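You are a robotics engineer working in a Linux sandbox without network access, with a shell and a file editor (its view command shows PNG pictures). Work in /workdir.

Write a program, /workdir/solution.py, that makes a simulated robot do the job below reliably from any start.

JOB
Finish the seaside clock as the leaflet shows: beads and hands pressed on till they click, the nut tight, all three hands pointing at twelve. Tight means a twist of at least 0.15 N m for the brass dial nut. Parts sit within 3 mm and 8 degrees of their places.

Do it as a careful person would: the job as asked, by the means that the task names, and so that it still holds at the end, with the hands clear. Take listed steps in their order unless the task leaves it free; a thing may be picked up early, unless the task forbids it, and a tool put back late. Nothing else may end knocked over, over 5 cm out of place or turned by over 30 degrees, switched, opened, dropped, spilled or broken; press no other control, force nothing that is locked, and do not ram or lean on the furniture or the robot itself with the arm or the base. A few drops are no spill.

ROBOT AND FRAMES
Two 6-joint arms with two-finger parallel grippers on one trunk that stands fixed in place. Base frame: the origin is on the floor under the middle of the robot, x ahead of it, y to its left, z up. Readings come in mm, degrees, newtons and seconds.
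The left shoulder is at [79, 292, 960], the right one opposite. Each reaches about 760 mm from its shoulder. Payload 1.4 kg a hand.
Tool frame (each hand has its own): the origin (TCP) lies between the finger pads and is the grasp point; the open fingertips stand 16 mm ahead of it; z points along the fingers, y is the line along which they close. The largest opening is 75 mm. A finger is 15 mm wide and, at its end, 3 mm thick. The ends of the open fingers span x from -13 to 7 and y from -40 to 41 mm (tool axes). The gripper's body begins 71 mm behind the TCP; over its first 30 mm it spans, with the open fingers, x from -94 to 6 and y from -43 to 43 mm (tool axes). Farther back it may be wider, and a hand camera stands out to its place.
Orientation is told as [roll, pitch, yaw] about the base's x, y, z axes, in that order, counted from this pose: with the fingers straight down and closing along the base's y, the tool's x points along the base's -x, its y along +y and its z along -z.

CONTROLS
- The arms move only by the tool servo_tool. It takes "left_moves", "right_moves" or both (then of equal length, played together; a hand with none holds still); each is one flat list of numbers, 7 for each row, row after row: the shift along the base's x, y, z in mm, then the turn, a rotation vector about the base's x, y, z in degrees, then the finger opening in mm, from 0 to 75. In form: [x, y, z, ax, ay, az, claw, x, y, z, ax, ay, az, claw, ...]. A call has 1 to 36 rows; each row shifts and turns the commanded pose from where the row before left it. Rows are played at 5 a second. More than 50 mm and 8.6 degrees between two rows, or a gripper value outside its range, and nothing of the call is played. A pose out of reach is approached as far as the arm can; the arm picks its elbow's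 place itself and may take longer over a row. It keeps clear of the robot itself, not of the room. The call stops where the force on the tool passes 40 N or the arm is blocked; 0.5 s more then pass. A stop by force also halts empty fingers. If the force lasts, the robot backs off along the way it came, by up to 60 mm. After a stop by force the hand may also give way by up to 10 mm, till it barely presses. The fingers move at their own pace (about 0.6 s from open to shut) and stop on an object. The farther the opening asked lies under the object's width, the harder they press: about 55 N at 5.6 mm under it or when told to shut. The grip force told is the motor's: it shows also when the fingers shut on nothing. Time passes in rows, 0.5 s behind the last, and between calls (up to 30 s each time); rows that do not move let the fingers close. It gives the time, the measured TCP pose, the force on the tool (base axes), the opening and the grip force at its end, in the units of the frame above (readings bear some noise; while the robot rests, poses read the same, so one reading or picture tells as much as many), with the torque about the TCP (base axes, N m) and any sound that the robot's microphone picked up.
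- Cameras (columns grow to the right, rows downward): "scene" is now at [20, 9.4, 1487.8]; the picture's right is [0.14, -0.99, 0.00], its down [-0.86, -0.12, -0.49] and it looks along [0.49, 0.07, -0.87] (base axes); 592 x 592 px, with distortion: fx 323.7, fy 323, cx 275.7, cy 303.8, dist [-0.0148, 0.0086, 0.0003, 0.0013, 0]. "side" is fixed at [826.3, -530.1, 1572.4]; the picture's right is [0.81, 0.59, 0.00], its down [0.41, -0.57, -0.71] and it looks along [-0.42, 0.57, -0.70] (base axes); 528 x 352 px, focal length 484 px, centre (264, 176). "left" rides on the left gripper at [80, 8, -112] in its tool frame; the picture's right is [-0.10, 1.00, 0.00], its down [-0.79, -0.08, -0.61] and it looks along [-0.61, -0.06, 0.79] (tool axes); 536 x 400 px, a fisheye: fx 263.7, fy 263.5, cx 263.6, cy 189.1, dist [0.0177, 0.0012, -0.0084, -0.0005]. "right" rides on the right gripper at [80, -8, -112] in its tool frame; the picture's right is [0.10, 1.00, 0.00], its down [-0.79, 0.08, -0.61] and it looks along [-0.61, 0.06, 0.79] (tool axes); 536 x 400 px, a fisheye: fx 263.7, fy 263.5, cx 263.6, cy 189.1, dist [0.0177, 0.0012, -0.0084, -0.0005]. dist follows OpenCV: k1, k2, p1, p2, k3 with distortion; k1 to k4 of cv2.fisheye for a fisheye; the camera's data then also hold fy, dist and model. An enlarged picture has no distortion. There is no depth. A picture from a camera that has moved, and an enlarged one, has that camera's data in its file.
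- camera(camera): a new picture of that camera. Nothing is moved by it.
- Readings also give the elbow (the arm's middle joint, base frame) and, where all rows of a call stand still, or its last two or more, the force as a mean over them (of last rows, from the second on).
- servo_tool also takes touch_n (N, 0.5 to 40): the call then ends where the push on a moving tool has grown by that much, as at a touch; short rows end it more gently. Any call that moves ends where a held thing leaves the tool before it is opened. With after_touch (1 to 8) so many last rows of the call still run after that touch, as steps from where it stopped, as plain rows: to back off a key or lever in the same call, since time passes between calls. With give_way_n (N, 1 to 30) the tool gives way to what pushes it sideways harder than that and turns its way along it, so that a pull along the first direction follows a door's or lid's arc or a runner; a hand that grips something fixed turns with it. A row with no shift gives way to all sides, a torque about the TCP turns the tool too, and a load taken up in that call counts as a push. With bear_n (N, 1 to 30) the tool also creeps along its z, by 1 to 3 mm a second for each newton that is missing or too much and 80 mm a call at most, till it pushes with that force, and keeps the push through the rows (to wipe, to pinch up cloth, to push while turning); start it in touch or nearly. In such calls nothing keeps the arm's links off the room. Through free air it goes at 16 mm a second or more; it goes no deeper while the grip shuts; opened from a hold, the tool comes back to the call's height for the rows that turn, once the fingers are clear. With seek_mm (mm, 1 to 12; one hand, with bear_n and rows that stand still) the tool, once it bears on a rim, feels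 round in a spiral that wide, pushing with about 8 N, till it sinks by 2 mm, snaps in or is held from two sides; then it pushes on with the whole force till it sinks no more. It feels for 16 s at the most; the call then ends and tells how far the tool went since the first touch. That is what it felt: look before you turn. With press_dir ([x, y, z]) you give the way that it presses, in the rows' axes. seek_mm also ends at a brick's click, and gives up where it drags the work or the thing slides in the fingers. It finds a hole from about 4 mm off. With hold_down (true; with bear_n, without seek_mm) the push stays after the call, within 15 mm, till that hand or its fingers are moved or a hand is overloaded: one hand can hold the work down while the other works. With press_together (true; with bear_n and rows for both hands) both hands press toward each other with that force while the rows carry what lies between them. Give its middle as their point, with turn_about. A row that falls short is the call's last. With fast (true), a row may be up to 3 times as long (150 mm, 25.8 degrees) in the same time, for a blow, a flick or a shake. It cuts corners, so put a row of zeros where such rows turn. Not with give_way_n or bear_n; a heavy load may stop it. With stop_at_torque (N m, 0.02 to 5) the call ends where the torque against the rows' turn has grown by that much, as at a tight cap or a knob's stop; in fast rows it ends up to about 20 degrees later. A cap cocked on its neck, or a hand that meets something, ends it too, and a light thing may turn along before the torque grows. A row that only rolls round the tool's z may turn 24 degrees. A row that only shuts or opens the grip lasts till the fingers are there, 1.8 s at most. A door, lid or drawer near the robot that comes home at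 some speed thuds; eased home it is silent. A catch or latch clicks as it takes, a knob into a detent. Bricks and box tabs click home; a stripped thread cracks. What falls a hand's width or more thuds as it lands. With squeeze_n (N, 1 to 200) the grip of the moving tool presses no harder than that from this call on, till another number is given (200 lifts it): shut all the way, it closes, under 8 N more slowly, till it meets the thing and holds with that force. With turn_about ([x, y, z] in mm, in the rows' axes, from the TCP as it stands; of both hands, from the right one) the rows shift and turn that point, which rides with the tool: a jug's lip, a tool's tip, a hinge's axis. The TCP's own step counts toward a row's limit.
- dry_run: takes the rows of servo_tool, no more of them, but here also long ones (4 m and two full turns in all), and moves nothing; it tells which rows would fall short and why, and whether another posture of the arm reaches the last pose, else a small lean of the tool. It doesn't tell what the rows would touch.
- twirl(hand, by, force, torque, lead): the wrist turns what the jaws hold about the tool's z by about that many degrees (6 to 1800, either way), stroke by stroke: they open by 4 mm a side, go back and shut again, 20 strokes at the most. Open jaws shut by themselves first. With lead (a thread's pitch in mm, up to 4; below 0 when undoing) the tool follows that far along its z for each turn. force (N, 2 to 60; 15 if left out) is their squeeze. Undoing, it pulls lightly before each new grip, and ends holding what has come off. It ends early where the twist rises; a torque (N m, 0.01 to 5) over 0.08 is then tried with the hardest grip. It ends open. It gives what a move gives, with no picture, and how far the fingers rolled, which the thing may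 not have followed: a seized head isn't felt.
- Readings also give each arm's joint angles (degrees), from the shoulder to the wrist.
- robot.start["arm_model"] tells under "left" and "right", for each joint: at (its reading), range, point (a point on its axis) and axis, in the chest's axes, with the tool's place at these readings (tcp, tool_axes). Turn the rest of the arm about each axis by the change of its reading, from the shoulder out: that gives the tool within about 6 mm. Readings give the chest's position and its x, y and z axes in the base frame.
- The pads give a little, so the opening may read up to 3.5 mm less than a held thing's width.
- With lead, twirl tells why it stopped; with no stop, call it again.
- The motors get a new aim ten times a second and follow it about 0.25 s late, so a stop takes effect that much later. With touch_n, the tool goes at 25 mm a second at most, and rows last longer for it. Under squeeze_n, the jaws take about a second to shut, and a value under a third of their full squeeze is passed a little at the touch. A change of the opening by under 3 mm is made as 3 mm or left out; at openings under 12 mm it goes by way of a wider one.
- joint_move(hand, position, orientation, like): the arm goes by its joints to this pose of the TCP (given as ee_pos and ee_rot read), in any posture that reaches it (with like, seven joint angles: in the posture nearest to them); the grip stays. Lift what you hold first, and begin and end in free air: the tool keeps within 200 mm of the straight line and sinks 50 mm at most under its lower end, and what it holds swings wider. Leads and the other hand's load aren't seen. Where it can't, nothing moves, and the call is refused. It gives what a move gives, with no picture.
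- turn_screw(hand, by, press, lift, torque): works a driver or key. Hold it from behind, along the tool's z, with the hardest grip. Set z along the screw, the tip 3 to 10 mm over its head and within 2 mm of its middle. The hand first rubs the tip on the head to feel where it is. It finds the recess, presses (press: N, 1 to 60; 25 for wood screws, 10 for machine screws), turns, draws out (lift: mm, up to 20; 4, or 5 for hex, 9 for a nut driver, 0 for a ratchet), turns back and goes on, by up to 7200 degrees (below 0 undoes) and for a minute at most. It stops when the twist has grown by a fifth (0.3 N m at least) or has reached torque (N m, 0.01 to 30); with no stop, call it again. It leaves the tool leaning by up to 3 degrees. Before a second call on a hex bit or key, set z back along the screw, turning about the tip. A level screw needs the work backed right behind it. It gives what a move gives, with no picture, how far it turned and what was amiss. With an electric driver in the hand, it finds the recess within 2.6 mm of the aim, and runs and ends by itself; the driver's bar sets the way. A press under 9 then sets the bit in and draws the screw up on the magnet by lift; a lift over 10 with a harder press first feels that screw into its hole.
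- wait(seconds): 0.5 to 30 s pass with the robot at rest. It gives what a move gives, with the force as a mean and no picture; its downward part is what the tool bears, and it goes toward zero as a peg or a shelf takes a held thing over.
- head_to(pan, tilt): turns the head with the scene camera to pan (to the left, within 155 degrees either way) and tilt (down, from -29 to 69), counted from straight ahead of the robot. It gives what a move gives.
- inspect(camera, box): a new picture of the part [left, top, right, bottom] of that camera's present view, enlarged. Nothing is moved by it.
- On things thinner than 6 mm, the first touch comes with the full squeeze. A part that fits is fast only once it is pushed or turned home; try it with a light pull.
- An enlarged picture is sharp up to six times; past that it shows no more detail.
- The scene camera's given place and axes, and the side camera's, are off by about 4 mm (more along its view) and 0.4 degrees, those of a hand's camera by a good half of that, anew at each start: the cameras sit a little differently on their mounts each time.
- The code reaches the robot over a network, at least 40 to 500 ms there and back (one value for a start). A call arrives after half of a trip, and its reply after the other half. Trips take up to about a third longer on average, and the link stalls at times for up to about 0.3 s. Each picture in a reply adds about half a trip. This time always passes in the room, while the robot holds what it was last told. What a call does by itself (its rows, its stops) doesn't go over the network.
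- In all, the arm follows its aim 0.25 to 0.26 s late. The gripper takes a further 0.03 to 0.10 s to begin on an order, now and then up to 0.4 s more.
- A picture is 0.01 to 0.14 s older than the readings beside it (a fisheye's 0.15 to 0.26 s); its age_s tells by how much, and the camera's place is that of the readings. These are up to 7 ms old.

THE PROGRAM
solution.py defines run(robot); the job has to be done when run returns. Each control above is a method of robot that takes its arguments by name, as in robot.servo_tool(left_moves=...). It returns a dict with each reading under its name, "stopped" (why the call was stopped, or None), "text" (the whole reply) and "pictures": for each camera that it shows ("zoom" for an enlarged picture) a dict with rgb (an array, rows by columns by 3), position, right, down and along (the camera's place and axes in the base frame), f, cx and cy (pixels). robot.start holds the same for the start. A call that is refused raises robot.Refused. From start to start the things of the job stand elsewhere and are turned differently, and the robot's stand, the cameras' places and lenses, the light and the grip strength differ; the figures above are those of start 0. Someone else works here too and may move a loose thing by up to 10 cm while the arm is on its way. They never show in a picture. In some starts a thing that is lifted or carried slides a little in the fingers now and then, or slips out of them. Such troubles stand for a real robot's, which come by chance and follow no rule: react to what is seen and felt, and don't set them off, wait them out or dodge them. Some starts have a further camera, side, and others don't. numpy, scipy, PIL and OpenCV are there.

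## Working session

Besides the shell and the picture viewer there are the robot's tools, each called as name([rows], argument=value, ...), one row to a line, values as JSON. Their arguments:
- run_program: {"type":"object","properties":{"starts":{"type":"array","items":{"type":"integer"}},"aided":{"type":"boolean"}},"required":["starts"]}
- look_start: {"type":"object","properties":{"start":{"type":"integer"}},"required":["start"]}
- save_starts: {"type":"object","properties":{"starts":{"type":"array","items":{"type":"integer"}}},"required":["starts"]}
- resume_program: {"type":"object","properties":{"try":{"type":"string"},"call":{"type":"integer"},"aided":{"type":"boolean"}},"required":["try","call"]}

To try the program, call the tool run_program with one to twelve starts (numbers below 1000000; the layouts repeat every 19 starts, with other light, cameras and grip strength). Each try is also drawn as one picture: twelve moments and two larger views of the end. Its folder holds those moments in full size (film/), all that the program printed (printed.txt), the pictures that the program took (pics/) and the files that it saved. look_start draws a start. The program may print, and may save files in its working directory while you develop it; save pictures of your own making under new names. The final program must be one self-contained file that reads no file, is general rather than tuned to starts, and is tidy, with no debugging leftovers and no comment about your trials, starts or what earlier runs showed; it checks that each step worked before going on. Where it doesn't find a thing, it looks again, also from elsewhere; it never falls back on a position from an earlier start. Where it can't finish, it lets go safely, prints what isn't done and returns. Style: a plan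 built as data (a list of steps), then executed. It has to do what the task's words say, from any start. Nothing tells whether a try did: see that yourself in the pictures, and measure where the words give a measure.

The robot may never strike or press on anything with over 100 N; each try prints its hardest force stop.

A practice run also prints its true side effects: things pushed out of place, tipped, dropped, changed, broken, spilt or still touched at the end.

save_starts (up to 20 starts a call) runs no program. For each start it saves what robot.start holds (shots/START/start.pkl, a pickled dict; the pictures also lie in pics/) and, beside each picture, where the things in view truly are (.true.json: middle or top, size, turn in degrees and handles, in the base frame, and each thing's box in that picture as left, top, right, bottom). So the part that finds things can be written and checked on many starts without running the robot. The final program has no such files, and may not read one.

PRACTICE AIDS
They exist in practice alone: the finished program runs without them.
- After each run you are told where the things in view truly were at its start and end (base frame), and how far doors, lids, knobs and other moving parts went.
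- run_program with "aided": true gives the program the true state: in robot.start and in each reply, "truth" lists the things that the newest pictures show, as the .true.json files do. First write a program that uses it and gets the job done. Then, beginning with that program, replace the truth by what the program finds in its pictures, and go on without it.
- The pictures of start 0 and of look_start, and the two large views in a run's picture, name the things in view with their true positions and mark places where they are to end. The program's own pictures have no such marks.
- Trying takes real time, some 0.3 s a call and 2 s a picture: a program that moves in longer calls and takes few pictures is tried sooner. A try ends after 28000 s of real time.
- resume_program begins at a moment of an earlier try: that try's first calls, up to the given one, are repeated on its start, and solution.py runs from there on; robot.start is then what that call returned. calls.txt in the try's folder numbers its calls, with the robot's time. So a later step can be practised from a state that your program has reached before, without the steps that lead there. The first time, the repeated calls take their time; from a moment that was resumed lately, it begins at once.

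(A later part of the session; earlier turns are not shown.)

```bash
cd /workdir && cat src/d_dial.py src/d_parts.py
```

```text
# -------------------------------------------------------------------- dial

DIAL_Z = 773.4
DIAL_RADIUS = 95.0
PIN_CIRCLE, PIN_HEIGHT = 77.0, 5.0
PIN = Shape(2.5, PIN_HEIGHT, chamfer=0.9)
RIM = Shape(DIAL_RADIUS, 0.1)
PRINT_STEP = 0.4


def pin_foot(hour):
    """A pin's foot in the dial's frame: x toward twelve, z up, origin on the face."""
    return level(-30.0 * hour) * PIN_CIRCLE


def peak(score):
    """Place of the largest value of a map, to a fraction of a cell, or None at its border."""
    i, j = np.unravel_index(np.argmax(score), score.shape)
    if not (0 < i < score.shape[0] - 1 and 0 < j < score.shape[1] - 1):
        return None
    lines = (score[i - 1:i + 2, j], score[i, j - 1:j + 2])
    return np.array([i, j]) + [0.5 * (a - c) / min(a - 2 * b + c, -1e-9) for a, b, c in lines]


def spot_dial(view):
    """Rough middle of the dial in a wide picture."""
    grid = level_grid(np.arange(150, 800, 3.0), np.arange(-450, 500, 3.0), DIAL_Z)
    rgb = view.sample(grid).astype(float)
    labels, _ = ndimage.label(ndimage.binary_closing(rgb[..., 2] > 1.25 * rgb[..., 0] + 20))
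    for k in np.argsort(-np.bincount(labels.ravel())[1:])[:4]:
        points = grid[labels == k + 1][:, :2].astype(np.float32)
        centre, radius = cv2.minEnclosingCircle(points)
        if abs(radius - DIAL_RADIUS) < 12 and len(points) * 9 > 0.55 * np.pi * radius ** 2:
            return np.r_[centre, DIAL_Z]
    return None


class Dial:
    """The dial's place, and its print as the mark by which a camera finds its own pose."""

    SPAN = np.arange(-96, 96.01, PRINT_STEP)
    PATCH = 16

    def __init__(self, view, rough):
        self.T = self._find_pins(view, rough)
        self.grid = level_grid(self.SPAN, self.SPAN, 0)
        face = view.sample(apply(self.T, self.grid))
        self.print, self.colours = self._detail(face), blur(face, 2.0)
        self.patches = self._choose_patches(view)

    @property
    def centre(self):
        return self.T[:3, 3]

    @property
    def heading(self):
        return heading_of(self.T[:3, 0])

    @staticmethod
    def _find_pins(view, rough):
        """The dial's pose from its ring of pins; the ring also corrects the pose of the view."""
        coarse, fine = Edges(view, rough, 0.8), Edges(view, rough, 10)
        rim = coarse.refine(RIM, pose(rough), 10 * np.eye(6)[:, :3], (5, 4, 3, 2, 1.5, 1))[:3, 3]
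        centre = view.on_level(view.project(rim), DIAL_Z)
        view.T = shifted(view.T, centre - rim)
        grid = level_grid(centre[0] + Dial.SPAN, centre[1] + Dial.SPAN, DIAL_Z)
        rgb, radius = view.sample(grid), level_distance(grid, centre)
        sand = (radius > 60) & (radius < 88) & (rgb[..., 0] > rgb[..., 2])
        if not sand.any():
            raise Trouble("the dial's beach is not in view")

        def ring_at(heading):
            return [fine.search(PIN, pose(centre + turn([0, 0, heading]) @ pin_foot(h)), 1.6) for h in range(12)]

        headings = heading_of(centre - grid[sand].mean(0)) + np.arange(-14, 14.1, 1.0)
        twelve = max(headings, key=lambda heading: sum(score for score, _ in ring_at(heading)))
        found, model = [], []
        for hour, (_, T) in enumerate(ring_at(twelve)):
            T = fine.refine(PIN, fine.search(PIN, T, 1.5)[1], np.eye(6)[:, :2], (0.3,) * 5)
            if fine.score(PIN, T) > 0.3:
                found.append(T[:3, 3])
                model.append(pin_foot(hour))
        if len(found) < 9:
            raise Trouble("the dial's pins are not all in view")
        pixels, first = view.project(found), view.T.copy()

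        def misfit(x):
            lean = turn([x[4], x[5], 0])
            view.T = pose(centre + x[3] * lean @ (first[:3, 3] - centre), lean @ first[:3, :3])
            ring = centre + [x[0], x[1], 0] + np.array(model) @ turn([0, 0, x[2]]).T
            return np.r_[(ring - view.on_level(pixels, DIAL_Z))[:, :2].ravel() / 0.1, x[4:] / 0.4]

        x = least_squares(misfit, [0, 0, twelve, 1, 0, 0], loss="soft_l1").x
        if np.median(np.abs(misfit(x))) > 3:
            raise Trouble("the dial's pins do not form a ring")
        return pose(centre + [x[0], x[1], 0], turn([0, 0, x[2]]))

    @staticmethod
    def _detail(rgb):
        grey = rgb.astype(np.float32) @ np.float32([0.65, 0.35, 0.0])
        return blur(grey, 1.0) - blur(grey, 5.0)

    def _choose_patches(self, view):
        eye = apply(inverse(self.T), view.eye)
        free = np.linalg.norm(self.grid, axis=-1) < 92
        for foot, height, radius in [(np.zeros(3), 36, 7)] + [(pin_foot(h), 7, 4.5) for h in range(12)]:
            for z in np.linspace(0, height, 10):
                shadow = eye + (foot + z * UP - eye) * eye[2] / (eye[2] - z)
                free &= np.linalg.norm(self.grid - shadow, axis=-1) > radius
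        size = 2 * self.PATCH + 1
        corner = np.sqrt(np.maximum(cv2.cornerMinEigenVal(self.print, size - 8, 3), 0))
        free = ndimage.minimum_filter(free, size - 6)
        good = free & (corner > 0.12 * np.percentile(corner[free], 95))
        cells = range(self.PATCH + 2, len(self.SPAN) - self.PATCH - 2, 15)
        return [(i, j) for i in cells for j in cells if good[i, j]]

    def follow(self, view, rough):
        """Find the dial again by its print, wherever it has got to; tells whether that worked."""
        before, coarse = self.T, self.grid[::4, ::4]
        known = self.colours[40:-40:4, 40:-40:4]
        source, tried = blur(view.rgb, 1.5), []
        for heading in np.arange(-180, 180, 3.0):
            T = pose(rough, turn([0, 0, heading]))
            score = cv2.matchTemplate(view.sample(apply(T, coarse), source), known, cv2.TM_CCOEFF_NORMED)
            offset = (np.array(np.unravel_index(np.argmax(score), score.shape)) - 10) * 4 * PRINT_STEP
            tried.append((score.max(), T @ pose([*offset, 0])))
        self.T = max(tried, key=lambda entry: entry[0])[1]
        for reach in (6.0, 2.0):
            points, places = self._matches(view, view.T, reach)
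            M = None if points is None else cv2.estimateAffinePartial2D(
                np.float32(points[:, :2]), np.float32(places[:, :2]), ransacReprojThreshold=0.8)[0]
            if M is None:
                self.T = before
                return False
            self.T = pose([*M @ [*self.T[:2, 3], 1], DIAL_Z], turn([0, 0, self.heading + heading_of(M[:, 0])]))
        return True

    def _matches(self, view, T, reach):
        """Points of the print, and the pixels at which the picture shows them."""
        n, pad = self.PATCH, int(reach / PRINT_STEP)
        span = self.SPAN[0] + np.arange(-pad, len(self.SPAN) + pad) * PRINT_STEP
        grid = apply(self.T, level_grid(span, span, 0))
        density = view.f[0] * PRINT_STEP / np.linalg.norm(T[:3, 3] - self.T[:3, 3])
        source = blur(view.rgb, 0.35 * density) if density > 1.5 else view.rgb
        seen = self._detail(view.sample(grid, source, T))
        inside = view.inside(view.project(grid, T), 2)
        points, places = [], []
        for i, j in self.patches:
            if not inside[i + pad, j + pad]:
                continue
            score = cv2.matchTemplate(seen[i - n:i + n + 2 * pad + 1, j - n:j + n + 2 * pad + 1],
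                                      self.print[i - n:i + n + 1, j - n:j + n + 1], cv2.TM_CCOEFF_NORMED)
            at = peak(score)
            if at is not None and score.max() > 0.55:
                points.append(self.grid[i, j])
                places.append(self.grid[i, j] + np.r_[at - pad, 0] * PRINT_STEP)
        if len(points) < 8:
            return None, None
        return apply(self.T, points), apply(self.T, places)

    def locate(self, view, guess, reach=8.0):
        """The true pose of the camera that took a picture of the dial, or None."""
        T = guess
        for stage, search in enumerate((reach, 3.0, 1.6)):
            points, places = self._matches(view, T, search)
            if points is None:
                return None
            _, keep = cv2.findHomography(points[:, :2], places[:, :2], cv2.RANSAC, 1.2 if stage == 0 else 0.6)
            if keep is None or keep.sum() < 18:
                return None
            keep = keep.ravel() > 0
            points, rays = points[keep], (places[keep] - T[:3, 3]) @ T[:3, :3]

            def misfit(step):
                S = stepped(T, step)
                out = rays @ S[:3, :3].T
                hit = S[:3, 3] + out * (DIAL_Z - S[2, 3]) / out[:, 2:]
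                return np.r_[(hit - points)[:, :2].ravel() / 0.15, difference(S, guess) / ([30] * 3 + [6] * 3)]

            fit = least_squares(misfit, np.zeros(6), loss="soft_l1", diff_step=None, x_scale=[1] * 3 + [0.3] * 3)
            T = stepped(T, fit.x)
        return T



# ------------------------------------------------------------------- parts

Kind = namedtuple("Kind", "name shape colour flower")
Part = namedtuple("Part", "kind T score")

BEAD = Shape(8.89, 8.8, 3.0, through=False, seam=5.4, dome=2.2)
RED = Kind("red bead", BEAD, (195, 48, 48), (225, 220, 210))
YELLOW = Kind("yellow bead", BEAD, (215, 180, 45), (215, 110, 42))
PINK = Kind("pink bead", BEAD, (215, 125, 165), (110, 60, 150))
WHITE = Kind("white bead", BEAD, (220, 218, 214), (75, 110, 200))
COLLAR = Kind("collar", Shape(16.9, 6.0, 4.7), (220, 218, 214), None)
NUT = Kind("nut", Shape(12.03, 8.0, 4.3), (175, 138, 60), None)
HOUR = Kind("hour hand", Shape(7.33, 5.8, 3.5, blade=[(7, 3.1), (32, 4.45), (46.3, 0.5)]), (52, 51, 53), None)
MINUTE = Kind("minute hand", Shape(6.87, 5.8, 2.5, blade=[(7, 2.35), (45, 3.35), (66, 0.5)]), (52, 51, 53), None)
SECOND = Kind("second hand", Shape(6.48, 6.9, 1.7, through=False, seam=3.9, chamfer=0.9,
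                                   blade=[(6, 0.9), (46, 1.3), (67.5, 0.5)]), (185, 42, 42), None)
KINDS = (RED, YELLOW, PINK, WHITE, COLLAR, NUT, HOUR, MINUTE, SECOND)

LEANING = [turn(level(heading) * lean) for lean, headings in (
    (25, range(0, 360, 45)), (52, range(0, 360, 24)), (90, range(0, 180, 18))) for heading in headings]
WARMTH = unit([1, 0, -1])
SURE, LIKELY, SHOWS = 0.55, 0.33, 0.22
FLAT = 12.0


def middle_of(part):
    return apply(part.T, part.kind.shape.middle)


def lean_of(part):
    return angle_between(part.T[:3, 2], UP)


def lies_flat(part):
    return not FLAT < lean_of(part) < 180 - FLAT


def alike(part, other):
    """Whether two parts lie the same way."""
    axes = (2,) if part.kind.shape.round else (0, 2)
    return lies_flat(part) == lies_flat(other) and all(angle_between(part.T[:3, k], other.T[:3, k]) < 20 for k in axes)


def likeness(rgb, colour, light):
    """How well pixels agree with a colour, in light or shade: from 0 to 1."""
    logs, own = np.log(rgb + 4.0), np.log(np.array(colour) + 4.0)
    hues, hue = logs - logs.mean(-1, keepdims=True), own - own.mean()
    rest = hues - np.clip(hues @ hue / (hue @ hue), 0.55, 1.3)[..., None] * hue
    rest -= np.clip(rest @ WARMTH, -0.05, 0.1)[..., None] * WARMTH
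    alike = np.exp(-0.5 * np.sum(rest ** 2, -1) / 0.17 ** 2)
    shade = (rgb.max(-1) / light) / (max(colour) / 200.0)
    return np.where(rgb.min(-1) > 245, 0.6, alike * (shade > 0.3) * (shade < 2.6))


def colour_score(view, kind, T):
    light, scores = np.percentile(view.rgb[::8, ::8].max(-1), 70), []
    face_up = kind.flower and (view.eye - T[:3, 3]) @ T[:3, 2] > 0
    colours = kind.colour, kind.colour, kind.flower if face_up else kind.colour
    for points, colour in zip(kind.shape.marks(T, view.eye), colours):
        if len(points):
            scores.append(likeness(view.sample(points[None])[0], colour, light).mean())
    return float(np.mean(scores))


def at_height(T, local, eye, z):
    """T, moved along the line of sight till its local point has this height."""
    point = apply(T, local)
    return shifted(T, (point - eye) * (z - point[2]) / (point[2] - eye[2]))


class Finder:
    """Tells which parts an enlarged picture shows, and how they lie on the ground under them."""

    def __init__(self, view, point, ground, density=3):
        self.view, self.point, self.ground = view, point, ground
        self.edges = Edges(view, point, density)

    def _rest(self, shape, T):
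        for _ in range(2):
            hull = apply(T, shape.hull)
            foot = hull[hull[:, 2] < hull[:, 2].min() + 2.5].mean(0)
            T = at_height(T, shape.middle, self.view.eye, self.ground(foot) + shape.drop(T[:3, :3]))
        return T

    def _shows_underside(self, shape, T, z):
        """Whether a hub's face at this height is its underside: flush with the blade, or with the blind hole."""
        if not shape.through:
            spots = apply(T, np.stack([0.4 * circle(6), 3.5 * circle(6)]) + UP * z)
            middle, round_it = self.view.sample(spots).max(-1).mean(1)
            return middle < 0.7 * round_it
        arc = np.array([level(heading) for heading in range(-12, 13, 3)])
        return self.edges.density > 5 and all(
            self.edges.along(apply(T, arc * (shape.radius + more) + UP * z), np.cross(UP, arc) @ T[:3, :3].T) < 0.17
            for more in np.linspace(-0.6, 0.6, 13))

    def _plausibility(self, shape, T):
        """A blade lies nearly level, and its hub shows the face that it should."""
        if shape.round:
            return 1.0
        from_above = (self.view.eye - T[:3, 3]) @ T[:3, 2] > 0
        wrong_face = from_above == self._shows_underside(shape, T, shape.height * from_above)
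        return (0.75 if wrong_face else 1.0) * np.interp(abs(T[2, 0]), [0.2, 0.5], [1.0, 0.6])

    def _readings(self, shape, T, kinds):
        """Every way to take a round outline: as each kind, either way up."""
        for flip in (0, 180):
            axes = T[:3, :3] @ turn([flip, 0, 0])
            if shape.reversible and axes[2, 2] < 0:
                continue
            S = self._rest(shape.hub, pinned(apply(T, shape.middle), shape.middle, axes))
            if max(colour_score(self.view, kind, S) for kind in kinds) < 0.25:
                continue
            if not shape.round:
                S = max((S @ pose([0, 0, 0], turn([0, 0, spin])) for spin in np.arange(0, 360, 2.5)),
                        key=lambda spun: self.edges.score(shape, spun))
            S = self.edges.refine(shape, S, np.diag([3, 3, 3, 8, 8, 8]), (1.0, 0.7, 0.5, 0.35))
            if shape.reversible and S[2, 2] < 0:
                S = S @ pose(2 * shape.middle, turn([180, 0, 0]))
            outline = self.edges.score(shape, S) * self._plausibility(shape, S)
            for kind in kinds:
                yield Part(kind, S, outline * min(1.0, 0.1 + colour_score(self.view, kind, S)))

    def recognise(self, point, kinds, reach, leaning=False, least=LIKELY):
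        """The likeliest part within reach of a point, or None."""
        parts = []
        for shape in dict.fromkeys(kind.shape for kind in kinds):
            found = [self.edges.search(shape.hub, self._rest(shape.hub, pinned(point, shape.middle, axes)), reach)
                     for axes in [np.eye(3)] + LEANING * leaning]
            for score, T in found[:1] + sorted(found[1:], key=lambda entry: -entry[0])[:3]:
                if score > 0.2:
                    parts += self._readings(shape, T, [kind for kind in kinds if kind.shape is shape])
        return max((part for part in parts if part.score > least), key=lambda part: part.score, default=None)

    def _blobs(self, radius):
        """Spots that differ from what is round them, each with the kinds whose colour it has."""
        span = np.arange(-radius - 25, radius + 25.1)
        grid = level_grid(self.point[0] + span, self.point[1] + span, self.point[2])
        rgb = self.view.sample(grid)
        light = np.percentile(rgb.max(-1), 70)
        odd = np.abs(blur(rgb, 0.8) - cv2.medianBlur(rgb, 61)).max(-1) / light
        mass = blur(np.minimum(odd, 0.2), 4)
        peaks = (mass == ndimage.maximum_filter(mass, 15)) & (mass > 0.05)
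        for i, j in np.argwhere(peaks & self.view.inside(self.view.project(grid), 8)):
            near = np.s_[max(i - 12, 0):i + 13, max(j - 12, 0):j + 13]
            pixels = rgb[near][odd[near] > 0.04]
            yield grid[i, j], [kind for kind in KINDS if likeness(pixels, kind.colour, light).sum() > 25]

    def everything(self, radius, leaning=()):
        """All parts in the picture; those of the given kinds also where they do not lie flat."""
        parts = []
        for point, kinds in self._blobs(radius):
            if any(part.score > SURE and level_distance(middle_of(part), point) < part.kind.shape.radius + 5
                   for part in parts):
                continue
            flat, odd = self.recognise(point, kinds, 13), [kind for kind in kinds if kind in leaning]
            tipped = self.recognise(point, odd, 9, True) if flat is None or flat.score < SURE else None
            parts += [part for part in (flat, tipped) if part]
        return parts


def distinct(parts):
    """Of parts that lie in one place, the first."""
    kept = []
    for part in parts:
        if all(level_distance(middle_of(part), middle_of(other))
               > 0.7 * (part.kind.shape.radius + other.kind.shape.radius) for other in kept):
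            kept.append(part)
    return kept
```

```bash
cd /workdir && cat src/e_arm.py src/x_exp.py
```

```text
# ------------------------------------------------------------------- arms

TIP_CORNER = np.array([6.3, 1.5, 15.3])
FINGER_END = np.array([[7, 0, 14.5], [6.5, 0, 15.6], [5.5, 0, 16], [-4, 0, 16], [-5.5, 0, 15.3], [-35, 0, -10]])
# Cuts through a finger: z, x of its back and its thickness.
FINGER_CUTS = np.array([[-71, -90, 35], [-27, -52, 15], [-12, -36, 8], [15.3, -5, 3]])
TRAVEL_Z = 835.0


def finger_cut(z, side, opening, count=2):
    """Points on the inner and outer face of a finger, in the tool's frame."""
    back, thickness = (np.interp(z, FINGER_CUTS[:, 0], column) for column in FINGER_CUTS.T[1:])
    return [(x, side * (opening / 2 + y), z) for x in np.linspace(back, 6.5, count) for y in (0, thickness)]


def tool_heading(hand, T):
    """The heading of a tool pose, counted so that it does not jump within the wrist's range."""
    outward = radial(hand, T[:3, 3])[0]
    return outward + wrap(heading_of(T[:3, 1]) - 90 - outward)


def tool_tilt(axes):
    return float(np.degrees(np.arcsin(-axes[2, 0])))


def aloft(T):
    """A tool pose, raised to the height of travel; near the robot's base also moved away from that."""
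    return shifted(T, (UP + [np.interp(T[0, 3], [230, 290], [0.6, 0]), 0, 0]) * max(TRAVEL_Z - T[2, 3], 0))


def jacobian(hand, q, point):
    """mm and degrees that a tool point moves for each degree of each joint."""
    frames = chain(hand, q)
    at = apply(frames[-1], point)
    axes = [F[:3, :3] @ a for F, a in zip(frames, JOINT_AXES)]
    return np.array([np.r_[np.radians(np.cross(a, at - F[:3, 3])), a] for a, F in zip(axes, frames)]).T


class Link:
    """The robot, its newest readings and what it has heard."""

    def __init__(self, robot):
        self.robot, self.readings, self.heard = robot, robot.start, ""
        self.lenses = {name: View(p) for name, p in robot.start["pictures"].items()}

    def call(self, control, **arguments):
        try:
            reply = getattr(self.robot, control)(**arguments)
        except self.robot.Refused as refusal:
            raise Stopped(f"{control} was refused: {refusal}") from refusal
        self.heard += reply.get("heard") or ""
        if control == "servo_tool":
            self.readings = reply
        return reply

    def wide(self, camera):
        return View(self.call("camera", camera=camera)["pictures"][camera])

    def enlarge(self, camera, T, point, radius):
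        """An enlarged picture of a ball round a point, from a camera whose pose is T."""
        lens = self.lenses[camera]
        h, w = lens.rgb.shape[:2]
        half = np.clip(lens.f[0] * np.arctan(radius / np.linalg.norm(point - T[:3, 3])), 30, 135)
        u, v = np.clip(lens.project(point, T), half, [w - half, h - half])
        box = [int(u - half), int(v - half), int(u + half), int(v + half)]
        return View(self.call("inspect", camera=camera, box=box)["pictures"]["zoom"])


class Arm:
    """One arm: where it truly is, learnt from pictures of the dial, and how to get it somewhere."""

    PLAY = np.array([0.2, 0.03, 0.0, 0.0, 0.05, 0.05])
    STICTION = np.array([0.18, 0.7, 0.3, 0.18, 0.25, 0.25])
    JITTER = np.array([0.1, 0.12, 0.14, 0.15, 0.1, 0.1])
    STIFFNESS = np.array([80.0, 80.0, 80.0, 10.0, 10.0, 10.0])
    # joint offsets, shift of the foot, shift and turn of the hand, sag of the shoulder
    SPREAD = np.array([2.0] * 6 + [10.0, 10.0, 4.0] + [2.0] * 3 + [0.3] * 3 + [0.5])
    # doubt about a pose sighted on the dial, before and after that may have been nudged
    SIGHTED = np.array([0.7, 0.7, 0.7, 0.15, 0.15, 0.15])
    WITH_DRIFT = np.array([3.0, 3.0, 0.7, 0.15, 0.15, 0.7])

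    def __init__(self, link, hand):
        self.link, self.hand = link, hand
        self.q = joints_for(hand, self._read())[0]
        self.links, self.lead, self.stiction = self.q.copy(), np.zeros(6), self.STICTION.copy()
        self.mount = inverse(self._read()) @ link.lenses[hand].T
        self.claw = min(self.opening, 75.0)
        self.errors, self.sightings, self.last_miss = np.zeros(len(self.SPREAD)), [], None
        self.unreached = []

    def reading(self, name):
        return self.link.readings[f"{self.hand}_{name}"]

    def _read(self):
        R = Rotation.from_euler("xyz", self.reading("ee_rot"), degrees=True).as_matrix()
        return pose(self.reading("ee_pos"), R @ TOOL_DOWN)

    def _model(self, q, errors):
        sag = np.array([0, errors[15] * np.sin(np.radians(q[1])), 0, 0, 0, 0])
        T = forward(self.hand, q + errors[:6] + sag) @ pose(errors[9:12], turn(errors[12:15]))
        return shifted(T, errors[6:9])

    def tool_at(self, q):
        T = self._model(q, self.errors)
        if self.last_miss is None:
            return T
        where, miss = self.last_miss
        return stepped(T, miss * np.exp(-np.sum((T[:3, 3] - where) ** 2) / 150.0 ** 2))

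    @property
    def tool(self):
        return self.tool_at(self.links)

    @property
    def camera(self):
        return self.tool @ self.mount

    @property
    def opening(self):
        return self.reading("grip_width")

    def joints_to(self, goal, rounds=4):
        """The joint readings at which the tool truly has this pose, and the spare length of the arm."""
        aim = goal
        for _ in range(rounds):
            q = joints_for(self.hand, aim)[0]
            aim = (goal @ inverse(self.tool_at(q))) @ forward(self.hand, q)
        return joints_for(self.hand, aim)

    def learn(self, T, doubt):
        """Take in a true pose of the tool."""
        def misfit(errors):
            rows = [difference(seen, self._model(q, errors)) / scale for q, seen, scale in self.sightings]
            return np.concatenate(rows + [errors / self.SPREAD])

        if all(np.abs(self.links - q).max() > 8 for q, _, _ in self.sightings):
            self.sightings.append((self.links.copy(), T, doubt))
            self.errors = least_squares(misfit, self.errors, loss="soft_l1", x_scale=self.SPREAD, max_nfev=6).x
        self.last_miss = T[:3, 3], difference(T, self._model(self.links, self.errors))

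    def correct(self, shift):
        """Take in that the tool is by so much beside where it was thought to be."""
        T = shifted(self.tool, shift)
        self.last_miss = T[:3, 3], difference(T, self._model(self.links, self.errors))

    def look(self, point, radius):
        view = self.link.enlarge(self.hand, self.camera, point, radius)
        view.T = self.camera
        for side in (-1, 1):
            cuts = [view.project(finger_cut(z, side, self.opening), self.mount) for z in FINGER_CUTS[:, 0]]
            view.blinds += [np.vstack(pair) for pair in zip(cuts, cuts[1:])]
        return view

    def sight(self, dial, reach, settled=True):
        """Find the hand's true pose from the dial's print; once the arm is known, a wide miss is the dial's move."""
        camera = dial.locate(self.look(dial.centre, 100 + reach), self.camera, reach)
        if camera is None:
            return False
        on_dial = inverse(dial.T) @ camera @ inverse(self.mount)
        told = self._model(self.links, self.errors) @ inverse(on_dial)
        drift = difference(told, dial.T)
        if settled and (np.hypot(*drift[:2]) > 8 or abs(drift[5]) > 2):
            dial.T = stepped(dial.T, drift * [1, 1, 0, 0, 0, 1])
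        self.learn(dial.T @ on_dial, self.WITH_DRIFT if settled else self.SIGHTED)
        return True

    def _tip_ray(self, view, side, opening):
        """The line of sight, in the tool's frame, that grazes a fingertip."""
        Z, Y = np.meshgrid(np.arange(28, -4, -0.1), side * (opening / 2 + np.arange(-9, 14, 0.1)), indexing="ij")
        grid = np.stack([np.full(Z.shape, TIP_CORNER[0]), Y, Z], -1)
        shade = blur(view.sample(grid, T=self.mount).max(-1), 1.5)
        limit = (np.percentile(shade[-40:], 15) + np.median(shade[:80])) / 2
        labels, _ = ndimage.label(ndimage.binary_opening(shade < limit, iterations=3))
        finger = labels == np.argmax(np.bincount(labels[-1], minlength=2)[1:]) + 1
        rows = np.flatnonzero(finger.any(1))
        if len(rows) < 20:
            return None
        return unit(grid[rows[0], int(round(np.flatnonzero(finger[rows[12]]).mean()))] - self.mount[:3, 3])

    def measure_mount(self):
        """Find where the camera sits relative to the fingertips."""
        rays, tips = [], []
        for claw in (72, 20, 60, 35, 66, 46):
            opening = self.grip(claw, rows=3)
            view = self.look(apply(self.tool, [5, 0, 12]), opening / 2 + 16)
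            for side in (-1, 1):
                ray = self._tip_ray(view, side, opening)
                if ray is not None:
                    rays.append(ray)
                    tips.append(TIP_CORNER * [1, side, 1] + [0, side * opening / 2, 0])
            if len(rays) >= 6:
                fit = least_squares(lambda eye: np.cross(rays, tips - eye).ravel(), self.mount[:3, 3],
                                    loss="cauchy", f_scale=0.2)
                if np.sum(np.linalg.norm(fit.fun.reshape(-1, 3), axis=1) < 0.3) >= 5:
                    self.mount[:3, 3] = fit.x
                    return
        raise Trouble(f"the {self.hand} camera does not show the fingertips")

    # Motion. The command leads the motors by their stiction or load, and the motors lead the links by their play.

    def follow(self):
        """Take in the newest readings; gives how far the motors went."""
        q = joints_for(self.hand, self._read())[0]
        moved, self.q = q - self.q, q
        self.links = np.clip(self.links, q - self.PLAY, q + self.PLAY)
        return moved

    def _send(self, legs, speed, rest=1, **options):
        """Change the joints' command leg by leg; the last leg is a straight line of the tool."""
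        command, steps = self.q + self.lead, []
        for leg in legs:
            first, command = forward(self.hand, command), command + leg
            whole = difference(forward(self.hand, command), first)
            count = int(np.ceil(max(np.linalg.norm(whole[:3]) / speed, np.linalg.norm(whole[3:]) / 6.0, 1e-3)))
            steps += [whole / count] * count
        steps += [np.zeros(6)] * rest
        self.lead = self.lead + np.sum(legs, 0)
        for k in range(0, len(steps), 36):
            rows = [float(x) for step in steps[k:k + 36] for x in (*step, self.claw)]
            reply = self.link.call("servo_tool", **{f"{self.hand}_moves": rows}, **options)
            self.lead = self.lead - self.follow()
            stop = reply["stopped"] or next((key for key in reply if "out of reach" in key), None)
            if stop:
                self.lead = np.zeros(6)
                if "left the tool" in stop:
                    raise Trouble(f"the part slipped from the {self.hand} hand")
                raise Stopped(f"the {self.hand} arm was stopped: {stop}")

    def drive(self, change, speed=30.0, touching=False, **options):
        """Turn the links by so much, and keep the other joints still."""
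        way = np.sign(change)
        play = way * self.PLAY - (self.q - self.links)
        way_of_motor = np.where(way == 0, np.sign(play) * (np.abs(play) > 0.12), way)
        take_up = play * (way_of_motor != 0) + way_of_motor * self.stiction - self.lead
        reversed_ = way_of_motor * self.lead < -0.3 * self.stiction
        self._send([take_up + change] if np.abs(change).max() < 3 else [take_up, change], speed, **options)
        if touching:
            return
        excess = (self.lead - way_of_motor * self.stiction) * (way_of_motor != 0)
        if np.abs(change).max() > 5:
            self.lead = np.clip(self.lead - excess, -self.stiction, self.stiction)
        else:
            wider = np.clip(self.stiction + 0.25 * way_of_motor * excess * reversed_,
                            0.5 * self.STICTION, 2.0 * self.STICTION)
            self.lead = self.lead - 0.6 * excess + way_of_motor * (wider - self.stiction)
            self.stiction = wider

    def move(self, goal, **options):
        change = self.joints_to(goal)[0] - self.links
        self.drive(np.where(np.abs(change) > 0.1, change, 0.0), **options)

    def load_lead(self, q, point, force):
        """How far the command has to lead the joints for a push straight down at a tool point."""
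        return np.degrees(-np.degrees(jacobian(self.hand, q, point)[2]) / 1000 * force / self.STIFFNESS)

    def trace(self, poses, point=np.zeros(3), force=0.0, speed=30.0, **options):
        """Lead the tool through a row of poses in one go, pushing down at a tool point all the while."""
        links, command, legs = self.links, self.q + self.lead, []
        slack = command - links - self.load_lead(links, point, force)
        for T in poses:
            goal = self.joints_to(T)[0]
            slack = np.where(np.abs(goal - links) > 0.1, np.sign(goal - links) * (self.PLAY + self.stiction), slack)
            links = goal
            legs.append(links + slack + self.load_lead(links, point, force) - command)
            command = command + legs[-1]
        self._send(legs, speed, **options)
        if not force:
            self.lead = np.clip(slack, -self.stiction, self.stiction)

    def _route(self, *goals, higher=0.0):
        """Poses that lead up, across and down through the goals and that the robot says it can follow, or None."""
        ends = [shifted(aloft(T), higher * UP) for T in (self.tool, goals[0])]
        across = [aloft(self.tool_at(q)) for q in np.linspace(*(self.joints_to(T)[0] for T in ends), 4)[1:-1]]
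        for detour in (np.zeros(3), [30, 0, 10], [60, 0, 50]):
            route = [ends[0], *(shifted(T, detour) for T in across), ends[1], *goals]
            aims = [forward(self.hand, q) for q in [self.q + self.lead] + [self.joints_to(T)[0] for T in route]]
            rows = [float(x) for a, b in zip(aims, aims[1:]) for x in (*difference(b, a), self.claw)]
            if "fall short" not in self.link.call("dry_run", **{f"{self.hand}_moves": rows})["text"]:
                return route
        self.unreached.append(goals[-1])
        return None

    def can_travel(self, *goals):
        return self._route(*goals) is not None

    def travel(self, goal, higher=0.0):
        route = self._route(goal, higher=higher)
        if route is None:
            raise Trouble(f"the {self.hand} arm finds no way")
        try:
            self.trace(route)
        except Stopped:
            self.unreached.append(goal)
            raise

    def sinking(self, point):
        """How a tool point moves for each mm that the shoulder alone lowers it, and the degrees that this takes."""
        way = jacobian(self.hand, self.links, point)[:3, 1]
        return way / -way[2], 1 / -way[2]

    def settle(self, goal, point, within=0.4, height=0.6, slant=-UP, tries=10):
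        """Bring a tool point near its place in the goal pose, stirring as few joints as will do."""
        W = np.diag(1 / np.array([within, within, height, 1.5, 1.5, 1.5]))
        W[:2, 2] = slant[:2] / within
        for attempt in range(tries + 1):
            now = self.tool
            miss = W @ np.r_[apply(goal, point) - apply(now, point), difference(goal, now)[3:]]
            if max(np.hypot(*miss[:2]), abs(miss[2]), np.linalg.norm(miss[3:])) < 1 + 0.05 * attempt:
                return True
            if attempt == tries:
                return False
            J, best = W @ jacobian(self.hand, self.links, point), (np.inf,)
            for mask in range(1, 64):
                used = [j for j in range(6) if mask >> j & 1]
                change = np.zeros(6)
                change[used] = np.linalg.solve(J[:, used].T @ J[:, used] + 0.1 * np.eye(len(used)), J[:, used].T @ miss)
                doubt = (change != 0) * (self.JITTER + 0.1 * self.stiction + 0.5 * self.PLAY)
                cost = np.sum((miss - J @ change) ** 2) + np.sum((J * doubt) ** 2)
                if cost < best[0]:
                    best = cost, change
            self.drive(best[1], speed=10.0)

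    def sink(self, point, depth):
        """Lower a tool point with the shoulder alone, onto whatever lies under it."""
        self.drive(np.eye(6)[1] * self.sinking(point)[1] * depth, speed=2.5, touching=True)

    def press(self, point, force, rest=2):
        """Push straight down at a tool point that already bears on something; no force lets the arm go slack."""
        lead = self.load_lead(self.links, point, force)
        lead += np.sign(lead) * self.stiction * (np.abs(lead) > 0.1)
        self._send([lead - self.lead], 15.0, rest)

    def grip(self, opening, rows=1, **options):
        """Set the fingers; gives the opening that they reach."""
        self.claw = float(opening)
        self._send([], 1.0, rows, **options)
        return self.opening

# ---- dev logging
import pickle,time,traceback,json
np.set_printoptions(suppress=True,linewidth=220,precision=1)
LOG=[];OUT=open('log.txt','w');J=[None];NC=[0];DEPTH=[0];CAP=[2200]
def say(*a): print(' '*DEPTH[0]+' '.join(str(x) for x in a),file=OUT,flush=True)
def keep(tag,v,**k):
    LOG.append(dict(tag=tag,n=NC[0],view=dict(v.__dict__,rgb=cv2.imencode('.jpg',np.ascontiguousarray(v.rgb),[1,93,cv2.IMWRITE_JPEG_SAMPLING_FACTOR,cv2.IMWRITE_JPEG_SAMPLING_FACTOR_444])[1]),**k))
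def dump():
    for k in range(0,len(LOG),250): pickle.dump(LOG[k:k+250],open('log%d.pkl'%(k//250),'wb'))
def ps(p):
    if p is None: return 'None'
    return '%s s%.2f lean%.0f hd%.0f %s'%(p.kind.name,p.score,lean_of(p),heading_of(p.T[:3,2] if p.kind.shape.round else p.T[:3,0]),p.T[:3,3])
def hook(cls,name,after=None,before=None):
    f=getattr(cls,name) if cls else globals()[name]
    def g(*a,**k):
        b=before(*a,**k) if before else None
        DEPTH[0]+=1
        try: r=f(*a,**k)
        finally: DEPTH[0]-=1
        if after: after(r,b,*a,**k)
        return r
    if cls: setattr(cls,name,g)
    else: globals()[name]=g
def _call(r,b,link,c,**k):
    NC[0]+=1
    if NC[0]>CAP[0]: raise RuntimeError('cap')
    if r.get('heard'): say('HEARD',r['heard'])
    if r.get('stopped'): say('STOPPED',r['stopped'])
hook(Link,'call',_call)
hook(Arm,'look',lambda r,b,a,*x:keep('look',r,tool=a.tool,hand=a.hand))
hook(Job,'scene_view',lambda r,b,j,p,rad:keep('tile',r,P=p,frame=j.bench.frame,dial=j.dial.T))
hook(Arm,'sight',lambda r,b,a,d,*x,**k:say('sight',len(LOG)-1,r,difference(a.tool,b[0]),'' if d.T is b[1] else 'DIAL MOVED %s'%difference(d.T,b[1])),lambda a,d,*x,**k:(a.tool,d.T))
hook(Arm,'settle',lambda r,b,a,g,p,**k:say('settle',r,NC[0]-b,apply(a.tool,p)-apply(g,p)),lambda *a,**k:NC[0])
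def _refit(r,b,j,p,doubt,reach):
    for e in LOG[b:]: e.update(kind=r.kind.name,T=r.T,T0=p.T)
    say('refit',b,'%.2f'%r.score,difference(r.T,p.T),'tool',(inverse(j.arm.tool)@r.T)[:3,3],'w',j.arm.opening)
hook(Job,'refit',_refit,lambda *a:len(LOG))
def _exam(r,b,j,p):
    LOG[-1].update(kind=(r or p).kind.name,T=(r or p).T,T0=p.T,frame=j.bench.frame,dial=j.dial.T); say('examine',len(LOG)-1,ps(p),'->',ps(r))
hook(Job,'examine',_exam)
def _press(r,b,a,p,F,**k):
    j=J[0]; say('press',F,apply(inverse(j.dial.T),apply(a.tool,p))-j.step.post.foot,a.link.readings.get(a.hand+'_mean force'))
hook(Arm,'press',_press)
hook(Job,'on_post',lambda r,b,j,s:say('on_post',None if r is None else difference(inverse(j.dial.T)@r.T,s.pose)))
hook(Job,'find',lambda r,b,j,s:say('find',ps(r)))
hook(Bench,'note',lambda r,b,be,parts,eye,sure=False:say('note',' '.join('%s%.2f%s'%(p.kind.name[0],p.score,'' if lean_of(p)<10 else '/%d'%lean_of(p)) for p in be.loose)) if len(parts)!=1 else 0)
hook(None,'way_to_fetch',lambda r,b,*a:say('way NONE') if r[1] is None else say('way',r[0].arm.hand,'cost %.1f'%r[0].cost,'hd %.0f tilt %d pinch %s'%tuple(r[0].grip),'direct' if r[0].goal is not None else 'RELAY to '+r[1].hand,'%.1fs'%(time.process_time()-b)),lambda *a:time.process_time())
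for n in ('put_down','thread','drag','screw','recover','peer_at'):
    if hasattr(Job,n): hook(Job,n,None,lambda j,*a,n=n:say(n.upper(),'call',NC[0]))
def state(j,k):
    st=dict(k=k,arms=[{x:y for x,y in a.__dict__.items() if x!='link'} for a in j.arms],arm=j.arms.index(j.arm) if j.arm else None,dial=j.dial.T,scene=j.scene,err=j.scene_error,frame=j.bench.frame,
      loose=[(KINDS.index(p.kind),p.T,p.score) for p in j.bench.loose],fitted=[(KINDS.index(p.kind),p.T,p.score) for p in j.bench.fitted])
    pickle.dump(st,open('state%d.pkl'%NC[0],'wb'))
hook(Arm,'correct',lambda r,b,a,sh:say('correct',sh[2].round(1)) if sh[2] else 0)
hook(Job,'calibrate',lambda r,b,j:say('errors',j.arm.hand,j.arm.errors,'dial',j.dial.centre))
SIGHTS=[]
hook(Arm,'learn',lambda r,b,a,T,d:(SIGHTS.append((a.hand,a.links.copy(),T,a.lead.copy())),pickle.dump(SIGHTS,open('sights.pkl','wb'))))
```

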